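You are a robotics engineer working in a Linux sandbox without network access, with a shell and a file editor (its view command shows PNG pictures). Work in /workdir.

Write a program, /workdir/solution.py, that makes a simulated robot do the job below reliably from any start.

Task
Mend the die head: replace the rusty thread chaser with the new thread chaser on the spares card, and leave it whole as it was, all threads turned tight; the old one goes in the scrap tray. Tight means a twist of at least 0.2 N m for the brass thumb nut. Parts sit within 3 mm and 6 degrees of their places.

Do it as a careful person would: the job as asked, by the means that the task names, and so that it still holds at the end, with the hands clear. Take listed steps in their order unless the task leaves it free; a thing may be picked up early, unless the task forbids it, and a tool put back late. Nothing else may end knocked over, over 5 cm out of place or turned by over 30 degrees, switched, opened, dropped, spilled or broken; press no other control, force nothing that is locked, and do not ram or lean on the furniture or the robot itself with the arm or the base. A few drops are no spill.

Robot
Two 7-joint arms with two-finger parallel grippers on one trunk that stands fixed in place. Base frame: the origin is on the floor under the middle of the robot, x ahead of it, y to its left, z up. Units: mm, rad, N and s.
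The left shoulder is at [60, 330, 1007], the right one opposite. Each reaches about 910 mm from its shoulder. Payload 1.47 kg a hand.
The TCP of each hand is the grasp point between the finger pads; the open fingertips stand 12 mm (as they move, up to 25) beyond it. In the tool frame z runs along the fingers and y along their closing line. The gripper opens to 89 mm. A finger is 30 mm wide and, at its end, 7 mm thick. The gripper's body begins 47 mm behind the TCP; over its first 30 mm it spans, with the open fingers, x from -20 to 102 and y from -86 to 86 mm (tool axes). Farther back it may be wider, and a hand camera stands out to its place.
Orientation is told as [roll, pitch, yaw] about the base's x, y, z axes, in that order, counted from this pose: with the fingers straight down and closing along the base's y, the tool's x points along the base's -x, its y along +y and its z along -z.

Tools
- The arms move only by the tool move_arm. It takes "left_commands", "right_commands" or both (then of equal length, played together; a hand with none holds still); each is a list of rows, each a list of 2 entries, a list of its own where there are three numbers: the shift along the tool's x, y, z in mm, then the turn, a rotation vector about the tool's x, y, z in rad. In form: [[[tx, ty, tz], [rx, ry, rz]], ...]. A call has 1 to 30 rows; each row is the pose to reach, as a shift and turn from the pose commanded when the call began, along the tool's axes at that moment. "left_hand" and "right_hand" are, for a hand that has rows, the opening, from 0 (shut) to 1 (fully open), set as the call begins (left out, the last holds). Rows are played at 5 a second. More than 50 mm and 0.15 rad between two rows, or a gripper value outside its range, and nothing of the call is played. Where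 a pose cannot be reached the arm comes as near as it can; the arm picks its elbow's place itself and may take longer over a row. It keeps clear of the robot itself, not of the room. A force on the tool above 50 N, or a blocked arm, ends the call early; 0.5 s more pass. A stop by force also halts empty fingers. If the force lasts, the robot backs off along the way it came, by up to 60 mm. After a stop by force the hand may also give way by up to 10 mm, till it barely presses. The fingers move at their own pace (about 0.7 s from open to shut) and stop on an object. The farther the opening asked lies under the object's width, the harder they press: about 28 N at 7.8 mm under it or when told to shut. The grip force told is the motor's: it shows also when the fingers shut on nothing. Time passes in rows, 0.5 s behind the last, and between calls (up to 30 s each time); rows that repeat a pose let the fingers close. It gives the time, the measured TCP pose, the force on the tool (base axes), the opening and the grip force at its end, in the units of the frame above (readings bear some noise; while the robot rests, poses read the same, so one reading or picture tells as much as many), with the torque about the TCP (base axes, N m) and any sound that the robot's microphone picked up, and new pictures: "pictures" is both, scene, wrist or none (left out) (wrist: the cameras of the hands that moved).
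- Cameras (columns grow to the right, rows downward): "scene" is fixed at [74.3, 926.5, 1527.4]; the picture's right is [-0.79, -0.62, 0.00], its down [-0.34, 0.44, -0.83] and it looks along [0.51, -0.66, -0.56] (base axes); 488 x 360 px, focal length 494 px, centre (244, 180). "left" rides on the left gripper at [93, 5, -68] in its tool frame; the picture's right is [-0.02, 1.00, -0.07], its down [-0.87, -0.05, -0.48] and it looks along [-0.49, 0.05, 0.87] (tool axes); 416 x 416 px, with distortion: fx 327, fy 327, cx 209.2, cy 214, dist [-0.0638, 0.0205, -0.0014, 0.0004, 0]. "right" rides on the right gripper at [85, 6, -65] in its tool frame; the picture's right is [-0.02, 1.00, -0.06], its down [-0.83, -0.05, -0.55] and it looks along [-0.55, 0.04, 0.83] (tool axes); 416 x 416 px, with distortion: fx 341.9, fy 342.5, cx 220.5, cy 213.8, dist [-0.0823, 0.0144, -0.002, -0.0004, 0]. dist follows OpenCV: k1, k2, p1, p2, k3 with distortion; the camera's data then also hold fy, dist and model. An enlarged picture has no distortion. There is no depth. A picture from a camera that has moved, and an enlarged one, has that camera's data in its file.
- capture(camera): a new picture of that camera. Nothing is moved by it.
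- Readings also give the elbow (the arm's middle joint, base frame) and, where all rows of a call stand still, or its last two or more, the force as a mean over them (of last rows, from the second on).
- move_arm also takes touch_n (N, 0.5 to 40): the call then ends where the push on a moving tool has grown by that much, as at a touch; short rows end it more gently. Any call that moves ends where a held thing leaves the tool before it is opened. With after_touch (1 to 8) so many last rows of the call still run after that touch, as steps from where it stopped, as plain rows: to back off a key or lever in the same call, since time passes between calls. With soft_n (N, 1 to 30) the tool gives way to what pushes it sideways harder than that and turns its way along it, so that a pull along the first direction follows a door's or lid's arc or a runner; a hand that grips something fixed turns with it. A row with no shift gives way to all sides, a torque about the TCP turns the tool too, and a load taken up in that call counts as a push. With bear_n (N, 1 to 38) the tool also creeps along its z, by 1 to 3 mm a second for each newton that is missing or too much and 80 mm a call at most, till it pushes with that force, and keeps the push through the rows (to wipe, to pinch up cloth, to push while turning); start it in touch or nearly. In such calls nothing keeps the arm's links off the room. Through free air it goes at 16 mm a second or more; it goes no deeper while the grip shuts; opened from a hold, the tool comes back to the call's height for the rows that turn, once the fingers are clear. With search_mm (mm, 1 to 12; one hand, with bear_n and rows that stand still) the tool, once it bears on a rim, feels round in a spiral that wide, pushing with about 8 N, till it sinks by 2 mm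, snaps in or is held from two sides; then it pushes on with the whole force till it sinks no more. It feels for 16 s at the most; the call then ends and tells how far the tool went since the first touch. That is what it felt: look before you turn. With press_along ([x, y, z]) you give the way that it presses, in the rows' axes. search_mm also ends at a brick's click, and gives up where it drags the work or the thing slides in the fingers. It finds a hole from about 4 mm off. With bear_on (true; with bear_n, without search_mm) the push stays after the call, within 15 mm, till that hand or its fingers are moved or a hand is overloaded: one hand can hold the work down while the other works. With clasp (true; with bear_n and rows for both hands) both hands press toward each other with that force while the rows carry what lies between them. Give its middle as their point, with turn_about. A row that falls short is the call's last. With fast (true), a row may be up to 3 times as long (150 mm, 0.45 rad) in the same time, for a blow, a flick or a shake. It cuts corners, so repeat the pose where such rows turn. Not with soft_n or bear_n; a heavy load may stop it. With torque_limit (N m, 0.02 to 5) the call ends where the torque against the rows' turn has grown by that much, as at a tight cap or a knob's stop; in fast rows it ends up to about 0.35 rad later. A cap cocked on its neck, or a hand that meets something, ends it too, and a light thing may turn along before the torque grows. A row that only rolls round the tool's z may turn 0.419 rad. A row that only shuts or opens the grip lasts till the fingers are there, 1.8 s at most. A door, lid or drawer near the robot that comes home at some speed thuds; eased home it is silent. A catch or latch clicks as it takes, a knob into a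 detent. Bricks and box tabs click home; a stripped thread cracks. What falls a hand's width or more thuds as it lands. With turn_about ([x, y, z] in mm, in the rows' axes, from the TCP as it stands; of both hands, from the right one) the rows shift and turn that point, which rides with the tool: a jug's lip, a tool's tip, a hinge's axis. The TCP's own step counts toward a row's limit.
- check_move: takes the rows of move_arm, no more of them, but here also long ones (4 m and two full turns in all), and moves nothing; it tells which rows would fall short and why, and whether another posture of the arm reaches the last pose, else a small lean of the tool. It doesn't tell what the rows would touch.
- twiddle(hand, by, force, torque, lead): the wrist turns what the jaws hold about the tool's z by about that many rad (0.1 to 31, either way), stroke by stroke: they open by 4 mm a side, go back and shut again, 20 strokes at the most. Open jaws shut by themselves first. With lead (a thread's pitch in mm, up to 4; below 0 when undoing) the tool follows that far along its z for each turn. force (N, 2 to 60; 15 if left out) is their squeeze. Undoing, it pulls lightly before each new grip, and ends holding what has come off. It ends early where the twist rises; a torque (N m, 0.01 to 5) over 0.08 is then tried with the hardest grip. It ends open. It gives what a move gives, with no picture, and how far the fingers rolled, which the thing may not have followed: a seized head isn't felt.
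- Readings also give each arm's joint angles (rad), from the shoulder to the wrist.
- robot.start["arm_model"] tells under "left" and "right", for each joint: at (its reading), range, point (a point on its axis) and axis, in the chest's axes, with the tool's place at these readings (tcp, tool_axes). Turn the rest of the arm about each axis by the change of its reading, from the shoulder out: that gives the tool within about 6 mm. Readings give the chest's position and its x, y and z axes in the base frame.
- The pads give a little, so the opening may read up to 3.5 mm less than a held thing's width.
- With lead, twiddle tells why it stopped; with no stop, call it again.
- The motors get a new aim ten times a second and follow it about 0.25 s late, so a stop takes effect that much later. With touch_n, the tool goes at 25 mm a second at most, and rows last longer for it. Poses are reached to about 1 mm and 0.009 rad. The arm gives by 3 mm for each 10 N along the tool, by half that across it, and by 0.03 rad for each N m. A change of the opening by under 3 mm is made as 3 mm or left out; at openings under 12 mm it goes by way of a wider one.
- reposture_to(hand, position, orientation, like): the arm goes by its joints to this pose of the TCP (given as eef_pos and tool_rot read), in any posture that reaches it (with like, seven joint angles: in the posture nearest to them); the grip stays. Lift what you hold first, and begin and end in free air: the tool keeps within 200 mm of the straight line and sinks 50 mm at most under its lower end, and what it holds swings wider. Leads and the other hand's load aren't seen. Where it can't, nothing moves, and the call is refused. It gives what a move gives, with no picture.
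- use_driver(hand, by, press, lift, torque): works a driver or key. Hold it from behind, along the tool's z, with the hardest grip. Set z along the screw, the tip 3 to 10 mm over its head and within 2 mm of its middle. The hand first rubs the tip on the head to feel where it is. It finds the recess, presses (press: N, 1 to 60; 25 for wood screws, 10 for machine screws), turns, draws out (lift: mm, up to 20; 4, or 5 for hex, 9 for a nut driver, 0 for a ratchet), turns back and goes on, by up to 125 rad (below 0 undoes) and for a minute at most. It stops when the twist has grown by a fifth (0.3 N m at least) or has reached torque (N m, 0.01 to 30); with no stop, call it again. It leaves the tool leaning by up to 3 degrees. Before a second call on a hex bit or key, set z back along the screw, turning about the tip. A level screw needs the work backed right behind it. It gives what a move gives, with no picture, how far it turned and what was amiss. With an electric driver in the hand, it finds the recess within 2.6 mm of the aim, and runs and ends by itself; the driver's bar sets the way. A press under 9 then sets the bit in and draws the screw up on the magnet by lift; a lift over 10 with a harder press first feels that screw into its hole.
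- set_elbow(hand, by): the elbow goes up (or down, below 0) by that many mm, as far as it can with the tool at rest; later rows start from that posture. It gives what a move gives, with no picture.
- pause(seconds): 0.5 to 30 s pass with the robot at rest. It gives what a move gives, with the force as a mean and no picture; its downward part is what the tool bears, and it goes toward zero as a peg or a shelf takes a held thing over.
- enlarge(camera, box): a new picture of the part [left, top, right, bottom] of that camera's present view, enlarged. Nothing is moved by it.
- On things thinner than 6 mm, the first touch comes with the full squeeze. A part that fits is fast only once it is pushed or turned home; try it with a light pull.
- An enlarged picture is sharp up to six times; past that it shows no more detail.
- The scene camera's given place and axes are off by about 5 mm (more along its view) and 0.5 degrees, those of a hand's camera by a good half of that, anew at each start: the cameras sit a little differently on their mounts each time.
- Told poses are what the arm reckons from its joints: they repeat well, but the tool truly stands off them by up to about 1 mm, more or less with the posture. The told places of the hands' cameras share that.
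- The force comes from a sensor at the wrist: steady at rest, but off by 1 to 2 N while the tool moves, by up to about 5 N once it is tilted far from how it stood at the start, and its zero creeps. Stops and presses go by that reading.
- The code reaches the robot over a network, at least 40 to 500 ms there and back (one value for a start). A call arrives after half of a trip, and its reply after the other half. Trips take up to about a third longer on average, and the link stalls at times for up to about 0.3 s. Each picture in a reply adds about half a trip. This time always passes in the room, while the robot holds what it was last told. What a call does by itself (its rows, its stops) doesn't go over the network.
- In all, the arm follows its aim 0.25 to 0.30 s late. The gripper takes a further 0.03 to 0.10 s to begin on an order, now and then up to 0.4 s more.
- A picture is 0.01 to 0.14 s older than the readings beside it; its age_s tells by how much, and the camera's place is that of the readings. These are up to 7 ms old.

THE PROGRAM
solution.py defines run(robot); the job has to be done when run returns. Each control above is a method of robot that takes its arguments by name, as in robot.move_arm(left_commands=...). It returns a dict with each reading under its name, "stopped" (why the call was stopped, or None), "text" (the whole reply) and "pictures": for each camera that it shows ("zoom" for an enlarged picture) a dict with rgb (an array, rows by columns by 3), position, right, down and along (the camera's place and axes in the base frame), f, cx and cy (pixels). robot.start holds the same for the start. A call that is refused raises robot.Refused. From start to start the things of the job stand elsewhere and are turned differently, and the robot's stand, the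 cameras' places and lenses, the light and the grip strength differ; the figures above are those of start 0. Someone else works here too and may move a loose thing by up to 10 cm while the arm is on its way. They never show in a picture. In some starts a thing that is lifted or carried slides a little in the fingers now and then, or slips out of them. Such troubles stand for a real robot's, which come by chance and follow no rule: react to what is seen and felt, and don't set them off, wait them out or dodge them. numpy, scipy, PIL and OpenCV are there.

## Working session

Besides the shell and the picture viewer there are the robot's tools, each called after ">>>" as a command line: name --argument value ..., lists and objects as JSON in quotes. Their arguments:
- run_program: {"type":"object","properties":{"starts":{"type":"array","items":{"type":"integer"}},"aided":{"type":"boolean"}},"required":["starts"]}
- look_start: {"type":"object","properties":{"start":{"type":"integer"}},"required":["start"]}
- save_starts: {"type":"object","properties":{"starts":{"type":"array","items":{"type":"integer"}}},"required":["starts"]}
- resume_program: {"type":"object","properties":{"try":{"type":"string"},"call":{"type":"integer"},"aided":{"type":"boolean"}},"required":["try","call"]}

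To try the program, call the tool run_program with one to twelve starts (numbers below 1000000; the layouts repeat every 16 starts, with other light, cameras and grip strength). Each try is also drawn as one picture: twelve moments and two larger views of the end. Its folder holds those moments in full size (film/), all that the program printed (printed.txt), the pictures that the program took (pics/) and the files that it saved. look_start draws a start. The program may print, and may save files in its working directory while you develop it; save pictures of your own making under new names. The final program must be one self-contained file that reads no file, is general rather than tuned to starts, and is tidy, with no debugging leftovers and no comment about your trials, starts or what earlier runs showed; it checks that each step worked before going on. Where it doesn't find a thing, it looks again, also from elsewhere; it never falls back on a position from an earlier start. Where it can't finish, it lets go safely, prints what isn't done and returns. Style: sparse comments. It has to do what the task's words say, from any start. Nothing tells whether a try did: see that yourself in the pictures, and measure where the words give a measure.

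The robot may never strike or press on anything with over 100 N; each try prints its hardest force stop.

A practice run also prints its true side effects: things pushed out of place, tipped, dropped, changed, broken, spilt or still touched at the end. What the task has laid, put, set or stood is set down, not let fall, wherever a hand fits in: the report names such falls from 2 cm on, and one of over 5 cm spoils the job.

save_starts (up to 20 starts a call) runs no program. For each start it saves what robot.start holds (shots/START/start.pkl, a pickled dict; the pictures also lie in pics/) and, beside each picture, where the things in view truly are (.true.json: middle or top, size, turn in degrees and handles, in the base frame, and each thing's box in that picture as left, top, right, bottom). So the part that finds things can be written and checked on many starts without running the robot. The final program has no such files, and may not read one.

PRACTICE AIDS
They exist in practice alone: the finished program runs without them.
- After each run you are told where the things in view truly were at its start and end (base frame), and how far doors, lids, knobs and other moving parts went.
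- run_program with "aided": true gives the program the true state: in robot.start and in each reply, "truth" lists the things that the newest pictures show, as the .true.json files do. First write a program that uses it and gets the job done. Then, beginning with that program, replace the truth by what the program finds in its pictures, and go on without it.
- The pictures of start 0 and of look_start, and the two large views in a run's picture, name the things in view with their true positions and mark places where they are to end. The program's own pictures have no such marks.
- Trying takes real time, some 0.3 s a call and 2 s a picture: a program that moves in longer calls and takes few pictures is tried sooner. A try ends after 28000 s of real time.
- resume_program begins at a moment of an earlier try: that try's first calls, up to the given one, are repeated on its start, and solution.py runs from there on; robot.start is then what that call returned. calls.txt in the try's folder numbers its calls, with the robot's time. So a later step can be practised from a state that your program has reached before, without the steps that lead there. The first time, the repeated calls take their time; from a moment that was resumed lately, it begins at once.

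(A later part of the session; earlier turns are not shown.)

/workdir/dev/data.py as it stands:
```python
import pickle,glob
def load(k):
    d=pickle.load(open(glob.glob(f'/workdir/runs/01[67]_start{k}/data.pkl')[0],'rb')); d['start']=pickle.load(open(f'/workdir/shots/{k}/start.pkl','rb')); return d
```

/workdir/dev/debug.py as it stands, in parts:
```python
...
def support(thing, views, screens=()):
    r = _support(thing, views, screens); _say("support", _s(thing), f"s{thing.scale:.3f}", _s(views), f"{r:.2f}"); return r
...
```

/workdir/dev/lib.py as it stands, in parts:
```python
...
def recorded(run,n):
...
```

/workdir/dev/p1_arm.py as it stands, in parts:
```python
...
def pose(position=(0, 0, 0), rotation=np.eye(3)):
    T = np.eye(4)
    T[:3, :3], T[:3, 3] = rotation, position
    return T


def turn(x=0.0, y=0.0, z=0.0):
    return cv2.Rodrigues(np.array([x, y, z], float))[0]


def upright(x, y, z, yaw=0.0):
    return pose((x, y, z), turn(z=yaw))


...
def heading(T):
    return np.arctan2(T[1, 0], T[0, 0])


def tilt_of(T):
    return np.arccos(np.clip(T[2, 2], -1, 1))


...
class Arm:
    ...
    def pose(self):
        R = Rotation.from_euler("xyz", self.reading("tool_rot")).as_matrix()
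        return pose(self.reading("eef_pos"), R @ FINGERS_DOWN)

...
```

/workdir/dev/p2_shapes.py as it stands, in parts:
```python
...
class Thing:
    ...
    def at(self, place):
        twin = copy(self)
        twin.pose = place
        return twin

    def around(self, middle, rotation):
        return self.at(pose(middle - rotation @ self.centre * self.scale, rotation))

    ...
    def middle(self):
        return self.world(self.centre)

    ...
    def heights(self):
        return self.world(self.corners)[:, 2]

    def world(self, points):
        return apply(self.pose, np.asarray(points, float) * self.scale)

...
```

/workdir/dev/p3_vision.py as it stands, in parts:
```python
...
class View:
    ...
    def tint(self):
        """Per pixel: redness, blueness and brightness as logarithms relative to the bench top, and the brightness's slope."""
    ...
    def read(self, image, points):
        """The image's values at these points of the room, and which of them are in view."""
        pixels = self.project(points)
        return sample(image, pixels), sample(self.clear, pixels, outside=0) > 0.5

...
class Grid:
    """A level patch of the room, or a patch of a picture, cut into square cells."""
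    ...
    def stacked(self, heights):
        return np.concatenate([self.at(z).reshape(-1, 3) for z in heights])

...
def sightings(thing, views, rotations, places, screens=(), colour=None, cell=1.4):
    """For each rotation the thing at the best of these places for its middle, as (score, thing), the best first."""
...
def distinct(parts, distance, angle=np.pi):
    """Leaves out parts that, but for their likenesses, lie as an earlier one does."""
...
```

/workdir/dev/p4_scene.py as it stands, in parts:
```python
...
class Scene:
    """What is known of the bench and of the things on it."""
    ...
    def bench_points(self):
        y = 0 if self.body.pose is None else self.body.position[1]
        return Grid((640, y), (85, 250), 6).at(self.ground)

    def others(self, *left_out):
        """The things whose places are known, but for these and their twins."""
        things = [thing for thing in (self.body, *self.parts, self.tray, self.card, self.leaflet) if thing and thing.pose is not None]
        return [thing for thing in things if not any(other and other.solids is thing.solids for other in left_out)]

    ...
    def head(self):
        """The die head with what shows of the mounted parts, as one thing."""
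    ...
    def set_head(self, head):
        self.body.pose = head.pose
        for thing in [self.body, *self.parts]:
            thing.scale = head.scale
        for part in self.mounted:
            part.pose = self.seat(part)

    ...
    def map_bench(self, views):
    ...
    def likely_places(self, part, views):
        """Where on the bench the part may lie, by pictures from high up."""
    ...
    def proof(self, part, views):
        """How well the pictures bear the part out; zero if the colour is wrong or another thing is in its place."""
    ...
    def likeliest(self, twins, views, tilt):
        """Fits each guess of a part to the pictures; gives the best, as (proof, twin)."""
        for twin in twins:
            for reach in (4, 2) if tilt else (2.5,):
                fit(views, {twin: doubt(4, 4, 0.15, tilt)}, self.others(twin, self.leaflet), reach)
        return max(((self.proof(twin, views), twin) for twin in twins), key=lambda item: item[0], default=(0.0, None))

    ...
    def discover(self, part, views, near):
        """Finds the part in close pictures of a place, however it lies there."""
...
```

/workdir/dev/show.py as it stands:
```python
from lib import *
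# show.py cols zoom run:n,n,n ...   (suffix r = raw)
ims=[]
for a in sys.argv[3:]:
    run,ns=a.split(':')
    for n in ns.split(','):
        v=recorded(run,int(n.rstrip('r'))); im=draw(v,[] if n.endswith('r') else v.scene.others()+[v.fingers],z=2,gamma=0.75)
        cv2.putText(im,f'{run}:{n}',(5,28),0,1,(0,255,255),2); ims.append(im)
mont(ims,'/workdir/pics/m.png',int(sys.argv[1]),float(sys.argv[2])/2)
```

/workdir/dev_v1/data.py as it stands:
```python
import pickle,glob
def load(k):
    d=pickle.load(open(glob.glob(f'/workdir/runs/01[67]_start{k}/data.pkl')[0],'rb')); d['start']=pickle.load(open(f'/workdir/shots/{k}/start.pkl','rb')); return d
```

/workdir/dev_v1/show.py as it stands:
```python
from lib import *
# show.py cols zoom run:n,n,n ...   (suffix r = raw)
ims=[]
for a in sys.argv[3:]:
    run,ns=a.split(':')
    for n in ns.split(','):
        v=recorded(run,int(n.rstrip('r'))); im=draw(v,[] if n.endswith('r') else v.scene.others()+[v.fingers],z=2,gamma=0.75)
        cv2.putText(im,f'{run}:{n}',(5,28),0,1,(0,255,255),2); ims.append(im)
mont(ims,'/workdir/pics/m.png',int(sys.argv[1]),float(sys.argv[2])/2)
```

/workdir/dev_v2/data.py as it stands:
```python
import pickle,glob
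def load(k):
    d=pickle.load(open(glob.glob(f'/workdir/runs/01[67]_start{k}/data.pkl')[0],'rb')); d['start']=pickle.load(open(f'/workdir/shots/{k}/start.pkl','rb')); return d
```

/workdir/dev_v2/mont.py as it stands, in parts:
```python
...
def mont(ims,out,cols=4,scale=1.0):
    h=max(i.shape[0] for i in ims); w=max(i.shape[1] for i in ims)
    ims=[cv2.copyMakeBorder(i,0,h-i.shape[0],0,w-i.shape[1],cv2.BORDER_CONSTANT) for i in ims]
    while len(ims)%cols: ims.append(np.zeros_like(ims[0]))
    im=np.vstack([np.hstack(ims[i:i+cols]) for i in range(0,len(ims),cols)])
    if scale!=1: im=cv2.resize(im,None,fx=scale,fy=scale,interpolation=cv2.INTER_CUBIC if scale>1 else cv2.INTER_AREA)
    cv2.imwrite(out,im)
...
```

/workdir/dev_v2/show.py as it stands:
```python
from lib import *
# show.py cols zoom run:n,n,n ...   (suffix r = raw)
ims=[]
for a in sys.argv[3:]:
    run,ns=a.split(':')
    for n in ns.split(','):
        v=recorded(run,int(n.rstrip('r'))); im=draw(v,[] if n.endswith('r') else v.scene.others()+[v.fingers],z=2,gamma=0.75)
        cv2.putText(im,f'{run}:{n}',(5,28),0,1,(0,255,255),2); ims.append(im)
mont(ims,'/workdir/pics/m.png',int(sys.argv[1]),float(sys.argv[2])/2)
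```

```bash
cd /workdir/runs; grep -n -B8 -m1 'scrap tray is not' 023_start9/log.txt | cut -c1-160; cat > /workdir/dev/ov.sh <<'E'
#!/bin/bash
# overview of a run's log from a pattern on
grep -n -E '(> (attempt|pick|spot|survey|set_down|remove|insert|scrap|fit_nut)|!! (EX|reach_for|check_st|check_sl|check_se|carry|offer|shut|unscrew|run_down|tighten|set_down|release|restand|pick)|< likely)' /workdir/runs/$1/log.txt | sed -E 's/: +/: /; s/thread chaser/ch/g; s/thumb //g; s/Trouble//' | cut -c1-${2:-170}
E
chmod +x /workdir/dev/ov.sh; /workdir/dev/ov.sh 023_start10
```

```text
413-         > take rusty thread chaser@[700.9 -13.9 772.8 y-24.7 t0.0]
414-           look 35
415-         561 l 5 [699.6 -13.2 830.6 y-24.6 t173.1] e [-0.6  0.4  0.6] F [ 0.1  0.2 -0.1] M 0.0 w 11.5 j [0.  1.3 1.2] {'touch_n': 25}  
416-     < fetch [672.9 240.9 750.5 y34.6 t0.0] cpu 0.8
417-     > carry [672.9 240.9 750.5 y34.6 t0.0]
418-       562 l 2 [699.5 -13.3 857.7 y-24.6 t173.2] e [-0.7  0.3 -0.5] F [ 0.1  0.  -0.9] M 0.01 w 11.5 j [0.1 1.2 1.2]   
419-       567 l 20 [671.9 240.5 817.5 y34.6 t172.9] e [-0.4  0.1  0.5] F [ 0.3  0.  -0.5] M 0.01 w 11.5 j [-0.6  1.   1.1]   
420-     look 36
421:     !! scrap Trouble('the scrap tray is not where it was')
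1: > attempt 
22: > survey
63: < likely_places ([558.97 255.69 748.44],[539.47  26.75 749.7 ],[554.78 208.64 749.71],[545.02  94.1  749.64]) cpu 22.3
64: > spot new ch [558.97 255.69 748.44] (0.00,1.10,2.20)
107: > spot new ch [539.47  26.75 749.7 ] (0.00,1.10,2.20)
148: > spot new ch [554.78 208.64 749.71] (0.00,1.10,2.20)
183: > spot new ch [545.02  94.1  749.64] (0.00,1.10,2.20)
241: > survey
266: < likely_places ([728.51  65.25 746.83],[539.34  22.58 749.89],[535.92 -16.48 750.  ],[ 510.61 -309.    747.22]) cpu 16.1
267: > spot new ch [728.51  65.25 746.83] (2.60,1.60,0.50)
304: > attempt  nut@[652.7 10.2 790.9 y71.2 t0.0]
307: > remove nut@[652.7 10.2 790.9 y71.2 t0.0]
396: > set_down [660.0 70.0 737.9 y161.7 t0.0] 3.50
408: > attempt  nut@[628.1 -62.0 789.5 y-108.8 t0.0]
411: > remove nut@[628.1 -62.0 789.5 y-108.8 t0.0]
508: !! EXERCISE nut [ 25. -76.  50.]
510: !! carry ('the nut slipped out of the fingers')
533: > spot nut@[664.9 -101.7 788.2 y144.2 t0.0] [ 664.91 -101.69  799.68] (0.00,1.10,2.20)
551: > remove nut@[688.1 -100.5 760.3 y-122.6 t180.0]
555: > pick nut@[688.1 -100.5 760.3 y-122.6 t180.0] (right,G[0.0 10.5 -12.1 y-90.0 t0.0]w15.2h3.5,[692.0 -132.0 760.7 y-122.6 t180.0])
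580: > set_down [692.0 -132.0 760.7 y-122.6 t180.0]
596: > pick nut@[692.1 -132.4 761.0 y-122.7 t180.0] (right,G[-7.4 -12.8 -11.8 y-120.0 t36.0]w15.2h2.3,[673.5 -211.5 750.8 y-2.7 t90.0])
620: > set_down [673.5 -211.5 750.8 y-2.7 t90.0]
635: > pick nut@[671.4 -211.1 752.3 y-2.4 t90.0] (right,G[-21.9 -3.0 11.5 y-90.0 t90.0]w23.1h3.9,[672.4 -191.3 744.7 y-92.4 t67.6])
660: > set_down [672.4 -191.3 744.7 y-92.4 t67.6]
675: > pick nut@[670.0 -191.8 745.6 y-86.5 t67.6] (right,G[-8.2 0.0 31.9 y-0.0 t171.0]w26.4h5.8,[674.0 -198.0 737.6 y-26.5 t0.0])
681: !! reach_for ('the nut is not where it was')
682: !! pick ('the nut is not where it was')
683: !! restand ('the nut is not where it was')
704: > spot nut@[670.0 -191.8 745.6 y-86.5 t67.6] [ 670.63 -202.39  750.  ] (0.00,1.10,2.20)
716: > survey
737: < likely_places ([ 677.86 -202.61  749.13],[656.81  74.13 744.69],[590.5  -24.41 754.35],[ 809.06 -310.35  759.14]) cpu 23.0
738: > spot nut@[670.0 -191.8 745.6 y-86.5 t67.6] [ 677.86 -202.61  749.13] (0.00,1.10,2.20)
760: > remove nut@[676.6 -191.5 744.7 y-78.8 t67.6]
764: > pick nut@[676.6 -191.5 744.7 y-78.8 t67.6] (right,G[-12.3 0.0 30.0 y-0.0 t144.0]w26.4h5.4,[678.0 -192.0 737.6 y11.2 t0.0])
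788: > set_down [678.0 -192.0 737.6 y11.2 t0.0]
801: > attempt  cover@[640.2 -26.2 783.8 y71.1 t0.0]
804: > remove cover@[640.2 -26.2 783.8 y71.1 t0.0]
807: > pick cover@[640.2 -26.2 783.8 y71.1 t0.0] (right,G[0.0 0.0 31.7 y-150.0 t180.0]w38.2h6.0,[604.0 -144.0 737.6 y131.1 t0.0])
831: > set_down [604.0 -144.0 737.6 y131.1 t0.0]
846: > attempt 
864: > attempt  rusty ch@[665.3 -13.9 762.5 y26.1 t0.0]
867: > scrap rusty ch@[665.3 -13.9 762.5 y26.1 t0.0]
869: > pick rusty ch@[665.3 -13.9 762.5 y26.1 t0.0] (left,G[0.0 0.0 37.9 y-0.0 t180.0]w11.3h6.0,[648.3 174.9 741.6 y26.1 t0.0])
892: !! EXERCISE rusty ch [ 11. 160.  39.]
894: !! carry ('the rusty ch slipped out of the fingers')
916: > spot rusty ch@[651.8 134.4 775.9 y26.4 t0.0] [649.7  133.36 786.38] (0.00,1.10,2.20)
973: > scrap rusty ch@[657.2 98.5 743.6 y27.4 t90.0]
975: > pick rusty ch@[657.2 98.5 743.6 y27.4 t90.0] (left,G[-2.4 22.5 28.1 y90.0 t90.0]w33.4h2.8,[656.5 176.5 747.0 y-62.6 t90.0])
1000: > set_down [656.5 176.5 747.0 y-62.6 t90.0] 7
1008: > attempt  new ch@[727.7 63.3 738.0 y-77.4 t0.0]
1012: > insert new ch@[727.7 63.3 738.0 y-77.4 t0.0]
1014: > pick new ch@[727.7 63.3 738.0 y-77.4 t0.0] (left,G[-0.7 0.0 39.1 y180.0 t173.1]w11.3h6.0,[666.2 -13.0 762.5 y26.3 t0.0])
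1090: > attempt  cover@[603.4 -143.7 737.8 y131.3 t0.0]
1093: > insert cover@[603.4 -143.7 737.8 y131.3 t0.0]
1095: > pick cover@[603.4 -143.7 737.8 y131.3 t0.0] (right,G[0.0 0.0 31.7 y-150.0 t180.0]w38.2h6.0,[640.2 -25.9 783.5 y71.1 t0.0])
1116: !! EXERCISE cover [ -8. -27.  71.]
1118: !! carry ('the cover slipped out of the fingers')
1119: !! offer ('the cover slipped out of the fingers')
1141: > spot cover@[631.6 -52.4 808.0 y84.3 t0.0] [631.65 -52.43 816.61] (0.00,1.10,2.20)
1190: > insert cover@[641.2 -26.7 763.4 y-2.2 t6.0]
1193: > pick cover@[641.2 -26.7 763.4 y-2.2 t6.0] (left,G[1.3 2.3 38.3 y-120.0 t144.0]w38.2h1.4,[604.0 -144.0 737.4 y117.8 t0.0])
1211: !! pick ('the fingers missed the cover')
1212: !! restand ('the fingers missed the cover')
1234: > spot cover@[641.5 -24.8 763.3 y0.2 t6.0] [641.91 -24.02 771.92] (0.00,1.10,2.20)
1276: > survey
1297: < likely_places ([ 616.8  -151.55  750.87],[ 623.97 -123.05  748.59],[640.87 173.64 752.4 ],[ 650.18 -143.94  742.45]) cpu 6.9
1298: > spot cover@[641.5 -24.8 763.3 y0.2 t6.0] [ 616.8  -151.55  750.87] (0.00,1.10,2.20)
1310: > spot cover@[641.5 -24.8 763.3 y0.2 t6.0] [ 623.97 -123.05  748.59] (0.00,1.10,2.20)
1322: > spot cover@[641.5 -24.8 763.3 y0.2 t6.0] [640.87 173.64 752.4 ] (0.00,1.10,2.20)
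1337: > spot cover@[641.5 -24.8 763.3 y0.2 t6.0] [ 650.18 -143.94  742.45] (0.00,1.10,2.20)
1352: > spot cover@[641.5 -24.8 763.3 y0.2 t6.0] [641.48 -25.45 737.4 ] (0.00,1.10,2.20)
1396: > spot cover@[641.5 -24.8 763.3 y0.2 t6.0] [641.91 -24.02 771.92] (2.60,1.60,0.50)
1431: > survey
1452: < likely_places ([ 648.83 -144.4   744.85],[ 624.11 -122.66  748.43],[639.17 176.07 752.95],[615.05 -62.01 751.74]) cpu 6.8
1453: > spot cover@[641.5 -24.8 763.3 y0.2 t6.0] [ 648.83 -144.4   744.85] (2.60,1.60,0.50)
1468: > spot cover@[641.5 -24.8 763.3 y0.2 t6.0] [ 624.11 -122.66  748.43] (2.60,1.60,0.50)
1504: > insert cover@[624.0 -120.8 744.1 y-84.9 t8.4]
1506: > pick cover@[624.0 -120.8 744.1 y-84.9 t8.4] (right,G[0.0 0.0 31.7 y-150.0 t180.0]w38.2h6.0,[641.5 -25.4 783.5 y71.2 t0.0])
1598: > attempt  nut@[660.8 69.2 738.2 y162.9 t0.0]
1601: > fit_nut nut@[660.8 69.2 738.2 y162.9 t0.0]
1606: > pick nut@[660.8 69.2 738.2 y162.9 t0.0] (left,G[0.0 0.0 39.3 y-150.0 t180.0]w26.4h6.0,[624.0 68.0 737.7 y-137.1 t0.0])
1613: !! reach_for ('the nut is not where it was')
1614: !! pick ('the nut is not where it was')
1615: !! restand ('the nut is not where it was')
1637: > spot nut@[660.8 69.2 738.2 y162.9 t0.0] [660.76  69.2  749.69] (0.00,1.10,2.20)
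1658: > fit_nut nut@[668.1 75.2 745.1 y-63.6 t67.6]
1663: > pick nut@[668.1 75.2 745.1 y-63.6 t67.6] (left,G[-18.6 0.0 27.6 y-180.0 t117.0]w26.4h3.0,[624.0 68.0 737.7 y-3.6 t0.0])
1687: > set_down [624.0 68.0 737.7 y-3.6 t0.0]
1701: > pick nut@[624.2 66.6 738.2 y-3.7 t0.0] (left,G[0.0 0.0 39.3 y60.0 t180.0]w26.4h6.0,[653.6 10.7 789.5 y-33.7 t0.0])
1847: > attempt  nut@[677.4 -193.3 737.9 y12.0 t0.0]
1850: > fit_nut nut@[677.4 -193.3 737.9 y12.0 t0.0]
1854: > pick nut@[677.4 -193.3 737.9 y12.0 t0.0] (right,G[0.0 0.0 39.3 y-30.0 t180.0]w26.4h6.0,[628.0 -62.1 789.1 y12.0 t0.0])
```

```bash
cd /workdir/runs; sed -n '1141,1189p;1298,1321p;1468,1503p' 023_start10/log.txt | grep -E 'look [0-9]|support|recogn' | sed -E 's/^ +//; s/s0.97[0-9]//' | cut -c1-120 | awk '!/support/ || $NF>0.45'; cd ../dev; export OMP_NUM_THREADS=1; grep -E 'look [0-9]' ../runs/023_start10/log.txt -n | head -32 | tr -s ' ' | tr '\n' ' '
```

```text
look 122
look 123
look 124
support cover@[640.9 -26.6 764.9 y0.1 t2.0]  (v122,v123,v124) 0.63
support cover@[641.1 -24.3 763.8 y63.8 t21.5]  (v122,v123,v124) 0.49
> recognise cover@[631.6 -52.4 808.0 y84.3 t0.0] cover@[640.9 -26.6 764.9 y0.1 t2.0] (v122,v123,v124)
support cover@[641.2 -26.7 763.4 y-2.2 t6.0]  (v122,v123,v124) 0.63
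support cover@[641.2 -26.6 763.8 y12.2 t5.5]  (v122,v123,v124) 0.61
support cover@[640.9 -26.4 766.3 y22.5 t3.4]  (v122,v123,v124) 0.60
support cover@[641.2 -26.7 763.5 y27.3 t5.9]  (v122,v123,v124) 0.62
support cover@[640.9 -26.4 766.4 y39.4 t3.2]  (v122,v123,v124) 0.59
support cover@[641.1 -26.7 763.4 y47.5 t6.0]  (v122,v123,v124) 0.63
support cover@[640.8 -26.4 766.3 y59.9 t3.3]  (v122,v123,v124) 0.59
support cover@[640.9 -26.1 767.3 y71.9 t2.3]  (v122,v123,v124) 0.61
support cover@[640.9 -26.4 766.3 y76.3 t3.3]  (v122,v123,v124) 0.60
support cover@[640.8 -26.4 766.6 y89.8 t3.2]  (v122,v123,v124) 0.60
support cover@[641.2 -26.7 763.3 y98.2 t6.1]  (v122,v123,v124) 0.62
support cover@[640.8 -26.4 766.4 y107.5 t3.3]  (v122,v123,v124) 0.61
support cover@[640.8 -26.4 766.2 y117.4 t3.5]  (v122,v123,v124) 0.60
support cover@[641.2 -26.7 763.4 y127.6 t6.0]  (v122,v123,v124) 0.62
support cover@[640.8 -26.4 766.3 y137.6 t3.4]  (v122,v123,v124) 0.60
support cover@[641.1 -26.8 763.3 y148.3 t6.2]  (v122,v123,v124) 0.62
support cover@[641.2 -26.8 763.2 y158.4 t6.2]  (v122,v123,v124) 0.62
support cover@[640.9 -26.4 766.6 y174.0 t2.9]  (v122,v123,v124) 0.56
< recognise True cpu 5.1
look 138
look 139
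look 140
look 141
look 142
look 143
look 165
look 166
look 167
support cover@[624.0 -120.8 744.1 y2.0 t8.5]  (v165,v166,v167) 0.77
support cover@[624.0 -120.8 744.1 y-123.3 t8.5]  (v165,v166,v167) 0.77
support cover@[624.0 -120.8 744.1 y3.1 t8.4]  (v165,v166,v167) 0.77
> recognise cover@[641.5 -24.8 763.3 y0.2 t6.0] cover@[624.0 -120.8 744.1 y3.1 t8.4] (v165,v166,v167)
support cover@[624.0 -120.8 744.1 y2.0 t8.5]  (v165,v166,v167) 0.77
support cover@[624.0 -120.8 744.1 y10.3 t8.5]  (v165,v166,v167) 0.77
support cover@[624.0 -120.8 744.1 y22.5 t8.5]  (v165,v166,v167) 0.77
support cover@[624.0 -120.8 744.1 y33.5 t8.5]  (v165,v166,v167) 0.78
support cover@[624.0 -120.8 744.1 y42.9 t8.4]  (v165,v166,v167) 0.77
support cover@[624.0 -120.8 744.1 y50.5 t8.4]  (v165,v166,v167) 0.77
support cover@[624.0 -120.8 744.1 y62.5 t8.5]  (v165,v166,v167) 0.77
support cover@[624.0 -120.8 744.1 y70.8 t8.4]  (v165,v166,v167) 0.78
support cover@[624.0 -120.8 744.1 y81.9 t8.5]  (v165,v166,v167) 0.78
support cover@[624.0 -120.8 744.1 y95.1 t8.4]  (v165,v166,v167) 0.84
support cover@[624.0 -120.8 744.1 y104.1 t8.5]  (v165,v166,v167) 0.79
support cover@[624.0 -120.8 744.1 y108.2 t8.4]  (v165,v166,v167) 0.79
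support cover@[624.0 -120.8 744.1 y123.0 t8.5]  (v165,v166,v167) 0.77
support cover@[624.0 -120.8 744.1 y133.2 t8.5]  (v165,v166,v167) 0.77
support cover@[624.0 -120.8 744.1 y143.6 t8.5]  (v165,v166,v167) 0.78
support cover@[624.0 -120.8 744.1 y151.1 t8.4]  (v165,v166,v167) 0.77
support cover@[624.0 -120.8 744.1 y163.5 t8.5]  (v165,v166,v167) 0.77
support cover@[624.0 -120.8 744.1 y171.2 t8.5]  (v165,v166,v167) 0.77
< recognise True cpu 5.5
8: look 0 10: look 1 15: look 2 17: look 3 25: look 4 27: look 5 29: look 6 34: look 7 36: look 8 38: look 9 49: look 10 51: look 11 53: look 12 70: look 13 72: look 14 74: look 15 110: look 16 112: look 17 114: look 18 151: look 19 153: look 20 155: look 21 186: look 22 188: look 23 190: look 24 213: look 25 215: look 26 217: look 27 244: look 28 246: look 29 248: look 30 253: look 31 
```

```bash
cd /workdir/dev; export OMP_NUM_THREADS=1; python3 show.py 4 0.75 023_start9:36r 023_start10:4r,5r,6r,9r,122r,123r,124r,138r,141r,142r,165r
```

```text
(no output)
```

View /workdir/pics/m.png

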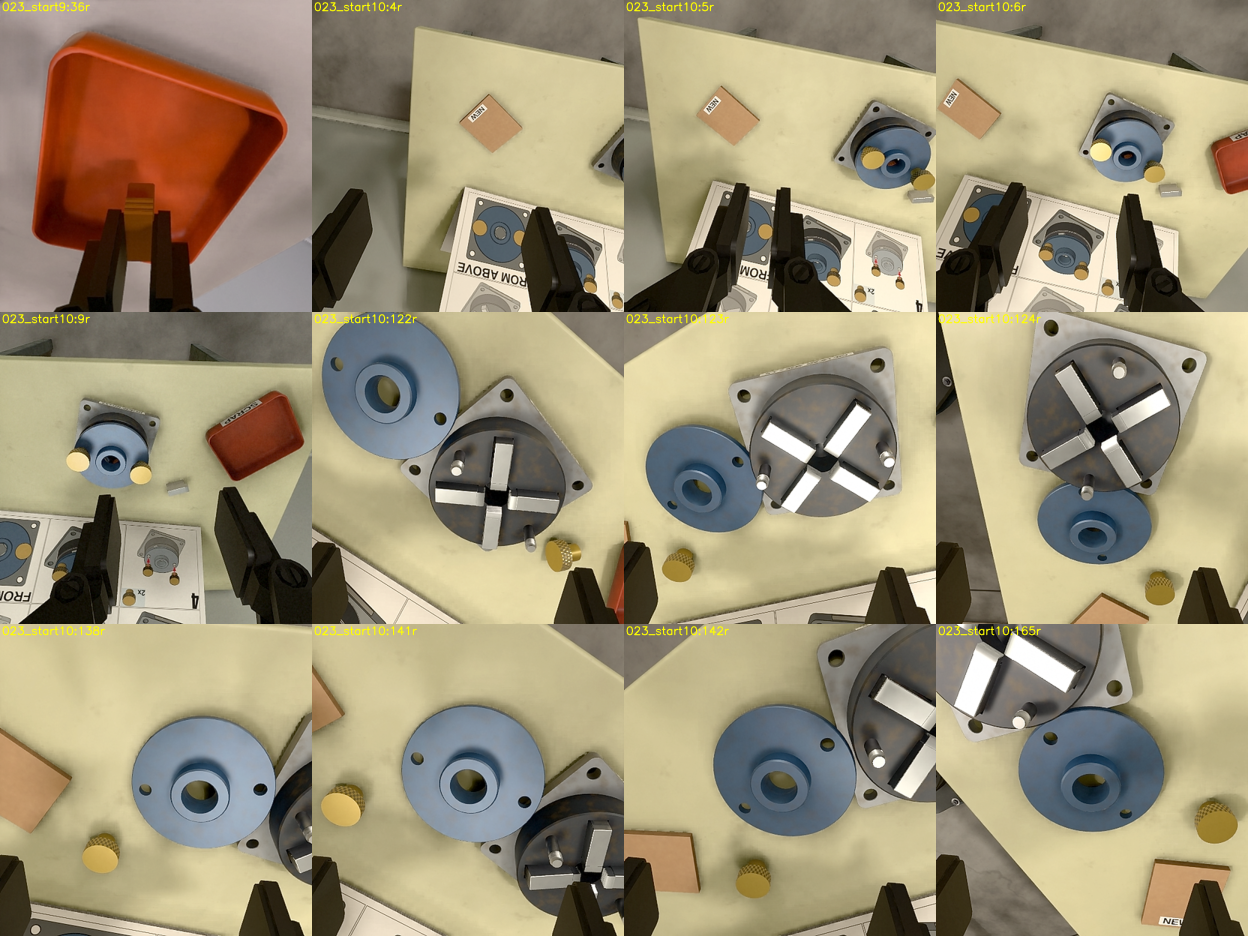

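```bash
cd /workdir/dev; export OMP_NUM_THREADS=1; cat > t_a.py <<'E'
from lib import *
v=recorded('023_start9',36); print(v.tint[150:220:20,200])
V=[recorded('023_start10',n) for n in range(4,10)]; w=recorded('023_start10',13); sc=w.scene
M={'left':recorded('023_start10',13),'right':recorded('023_start10',32)}
print([ (k,m.arm.side,m.arm.mount) for k,m in M.items()])
for v in V: v.arm.mount=M[v.arm.side].arm.mount; v.bench=sc.bench_points()
sc.leaflet=None; sc.map_bench(V)
p=sc.spare.at(upright(727.7,63.3,738,np.radians(-77.4)))
for v in V: print(v.n,v.read(v.tint,p.world([[0,0,21],[0,5.5,10],[0,-5.5,10]])), support(p,[v],sc.others(sc.leaflet)))
print(sc.proof(p,V))
rot=[p.axes]
for c in (p.middle,[558.97,255.69],[539.47,26.75]):
    places=Grid(c,40,1.4).stacked(sc.ground+np.arange(6,19,2.5))
    poses=(p.around(np.zeros(3), turn(z=yaw) @ stance) for stance in p.stances for yaw in np.arange(24) * np.pi / 12)
    rotations=[twin.axes for twin in distinct(poses, 1, 0.1)]
    for s,t in sightings(p,V,rotations,places,sc.others(sc.leaflet),'steel')[:4]: print(round(s,2),t.middle,round(tilt_of(t.pose),1),round(np.degrees(heading(t.pose))),sc.likeliest([t],V,0.0)[0])
E
python3 t_a.py; sed -n 55,63p ../runs/023_start10/log.txt | cut -c1-200
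```

```text
[[ 1.03 -0.87 -0.85  0.  ]
 [ 1.02 -0.91 -0.86  0.  ]
 [ 1.05 -1.1  -0.94  0.01]
 [ 1.05 -1.08 -0.92  0.01]]
[('left', 'left', array([ 1.22, -1.54, -0.24, -0.  ,  0.  , -0.  ])), ('right', 'right', array([-0.67,  0.78, -3.54,  0.01,  0.01, -0.  ]))]
4 (array([[ 0.  , -0.  ,  0.09,  0.01],
       [ 0.01, -0.  ,  0.07,  0.  ],
       [-0.  , -0.01,  0.05,  0.01]], dtype=float32), array([False, False, False])) 0.0
5 (array([[-0.04,  0.16, -0.31,  0.06],
       [-0.04,  0.2 , -0.28,  0.05],
       [ 0.01,  0.09, -0.41,  0.01]], dtype=float32), array([ True,  True,  True])) 0.6740710598930157
6 (array([[-0.03,  0.17, -0.22,  0.04],
       [-0.04,  0.22, -0.21,  0.04],
       [ 0.02,  0.1 , -0.38,  0.02]], dtype=float32), array([ True,  True,  True])) 0.5859615084996804
7 (array([[-0.04,  0.21,  0.13,  0.  ],
       [-0.04,  0.21,  0.12,  0.04],
       [ 0.02,  0.05, -0.55,  0.03]], dtype=float32), array([ True,  True,  True])) 0.8681357907968595
8 (array([[-0.04,  0.22,  0.09,  0.01],
       [-0.04,  0.22,  0.07,  0.05],
       [ 0.04, -0.03, -0.83,  0.04]], dtype=float32), array([ True,  True,  True])) 0.9320671517474303
9 (array([[-0.04,  0.22, -0.13,  0.01],
       [-0.04,  0.22, -0.11,  0.02],
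       [ 0.02,  0.07, -0.52,  0.03]], dtype=float32), array([ True,  True,  True])) 0.8253678919743411
0.7801166441086022
0.71 [728.57  65.66 746.39] 0.0 105 0.7089116170847679
0.6 [727.17  62.86 746.39] 0.0 90 0.654084010116053
0.59 [731.37  60.06 743.89] 1.6 105 0.6495261481499021
0.54 [729.97  58.66 743.89] 1.6 90 0.6129817895294594
0.64 [558.97 255.69 751.39] 0.0 90 0.400693768087082
0.59 [557.57 257.09 756.39] 1.6 90 0.41121588850244034
0.58 [582.77 289.29 748.89] 0.0 165 0.3648879737317864
0.58 [568.77 265.49 743.89] 1.6 90 0.0
0.62 [536.67 -13.85 743.89] 0.0 90 0.0
0.58 [536.67 -13.85 743.89] 1.6 90 0.0
0.54 [549.27  50.55 748.89] 1.6 90 0.23166857722340056
0.53 [536.67  15.55 753.89] 0.0 75 0.3906013863493343
       < look_at_head (v10,v11,v12) cpu 0.1
       support die head@[640.3 -25.9 737.9 y71.2 t0.0] s0.977 (v10,v11,v12) 0.88
     > locate new thread chaser (v4,v5,v6,v7,v8)
       > likely_places new thread chaser (v4,v5,v6,v7,v8)
         support new thread chaser@[559.1 258.1 738.0 y87.6 t0.0] s0.977 (v4,v5,v6,v7,v8) 0.40
         support new thread chaser@[539.6 29.2 739.2 y85.7 t0.0] s0.977 (v4,v5,v6,v7,v8) 0.40
         support new thread chaser@[554.8 211.1 739.3 y88.8 t0.0] s0.977 (v4,v5,v6,v7,v8) 0.39
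         support new thread chaser@[545.1 96.5 739.2 y88.8 t0.0] s0.977 (v4,v5,v6,v7,v8) 0.38
       < likely_places ([558.97 255.69 748.44],[539.47  26.75 749.7 ],[554.78 208.64 749.71],[545.02  94.1  749.64]) cpu 22.3
```

```bash
cd /workdir/dev; export OMP_NUM_THREADS=1; cat > t_a.py <<'E'
from lib import *
V=[recorded('023_start10',n) for n in range(4,10)]; sc=V[-1].scene; print(sc.body.pose[:3,3],sc.body.scale)
print([v.arm.mount for v in V[::3]])
sc.map_bench(V)
ims=[np.dstack([sc.bare*255,np.clip(sc.inland*3,0,255),sc.bare*0]).astype(np.uint8)[::-1,::-1]]
w=recorded('023_start10',13); h=sc.head(); h.pose=w.scene.body.pose; h.scale=w.scene.body.scale; sc.set_head(h)
M={'left':recorded('023_start10',13),'right':recorded('023_start10',32)}
for v in V: v.arm.mount=M[v.arm.side].arm.mount
print(sc.card.pose[:3,3],sc.card.size,sc.tray.pose[:3,3],sc.tray.size,w.scene.card.pose[:3,3],w.scene.tray.size,sc.leaflet.pose[:3,3],w.scene.leaflet.pose[:3,3])
import lib
_s=sightings
def s2(*a,**k):
    r=_s(*a,**k)
    if r: print(round(r[0][0],2),r[0][1].middle.round())
    return r
lib.sightings=s2
print(sc.likely_places(sc.spare,V))
mont(ims,'/workdir/pics/m.png',1,1.5)
E
python3 t_a.py | tr '\n' ';'
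```

```text
[641.23 -26.15 737.72] 0.9753439035991327;[array([-0.2 ,  0.61, -3.09,  0.01,  0.  , -0.  ]), array([ 1.24, -1.41, -0.06, -0.  , -0.  , -0.  ])];[ 621.78 -258.09  737.72] [73.32 63.99  6.  ] [646.03 173.15 737.72] [104.73 115.96  26.  ] [ 621.78 -258.09  737.72] [104.73 115.96  26.  ] [783.82 -57.51 737.72] [783.82 -57.51 737.72];0.58 [ 512. -354.  744.];0.57 [ 512. -295.  744.];0.6 [ 522. -178.  746.];0.58 [ 527. -109.  751.];0.59 [537.  -9. 746.];0.6 [540.  26. 746.];0.58 [545.  93. 746.];0.58 [555. 208. 751.];0.61 [559. 255. 749.];0.5 [ 651. -381.  756.];0.58 [ 600. -279.  744.];0.48 [ 648. -224.  751.];0.61 [611. -71. 744.];0.57 [595. -16. 754.];0.57 [646.  29. 756.];0.5 [595. 155. 751.];0.51 [651. 255. 756.];0.52 [639. 255. 756.];0.43 [ 652. -373.  754.];0.49 [ 651. -228.  749.];0.44 [ 658. -227.  746.];0.58 [673. -67. 756.];0.54 [682.  15. 746.];0.69 [731.  65. 744.];0.49 [712. 142. 744.];0.47 [652. 255. 756.];0.48 [652. 263. 744.];0.43 [ 790. -305.  754.];0.45 [ 776. -302.  744.];0.47 [ 748. -203.  754.];0.44 [ 757. -130.  746.];0.46 [784. -13. 744.];0.69 [729.  67. 744.];0.41 [811. 106. 756.];0.41 [729. 180. 749.];0.37 [746. 266. 756.];0.45 [ 815. -310.  744.];0.49 [846. 113. 751.];0.45 [884. 249. 756.];0.39 [888. 253. 754.];[array([558.97, 255.69, 748.44]), array([539.47,  26.75, 749.7 ]), array([554.78, 208.64, 749.71]), array([545.02,  94.1 , 749.64])];
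```

View /workdir/pics/m.png

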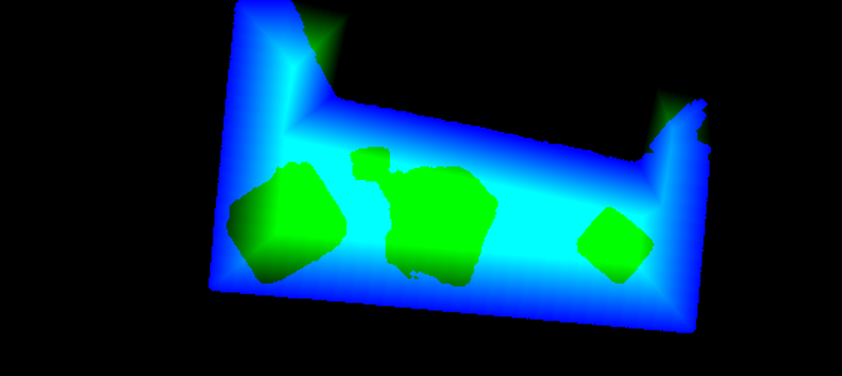

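```bash
cd /workdir/dev; export OMP_NUM_THREADS=1; cat > t_a.py <<'E'
from lib import *
import lib
V=[recorded('023_start10',n) for n in (141,142,143)]; sc=V[-1].scene
_s=sightings
def s2(*a,**k):
    r=_s(*a,**k)
    for s,t in r[:3]: print('  ',round(s,2),t.middle.round(),round(np.degrees(tilt_of(t.pose))))
    print(); return r
lib.sightings=s2
_p=Scene.proof
def p2(s,p,v):
    r=_p(s,p,v); print('proof',p.middle.round(1),round(np.degrees(tilt_of(p.pose))),round(r,2),round(support(p,v,s.others(p,s.leaflet)),2),p.heights.min()-s.ground); return r
Scene.proof=p2
print(sc.discover(sc.cover,V,np.array([624,-123,750])))
E
python3 t_a.py | head -40
```

```text
   0.88 [ 621. -123.  750.] 15
   0.87 [ 626. -120.  747.] 0
   0.75 [ 624. -120.  747.] 30

   0.96 [ 624. -122.  755.] 0
   0.95 [ 624. -124.  747.] 15
   0.88 [ 622. -123.  750.] 15

proof [ 623.5 -122.   752.6] 8 0.0 0.82 -0.1393079906550838
proof [ 623.5 -122.   752.6] 8 0.0 0.82 -0.13670807213088665
proof [ 623.5 -122.   752.7] 8 0.0 0.82 -0.13684095902908666
proof [ 621.  -118.6  748.2] 28 0.0 0.41 -19.328499391021523
proof [ 624.  -121.1  741.2] 23 0.0 0.41 -22.483256816517837
proof [ 623.9 -122.5  752.9] 20 0.0 0.4 -8.80782005277706
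proof [ 624.2 -124.6  747.7] 26 0.0 0.35 -18.55257631153563
False
```

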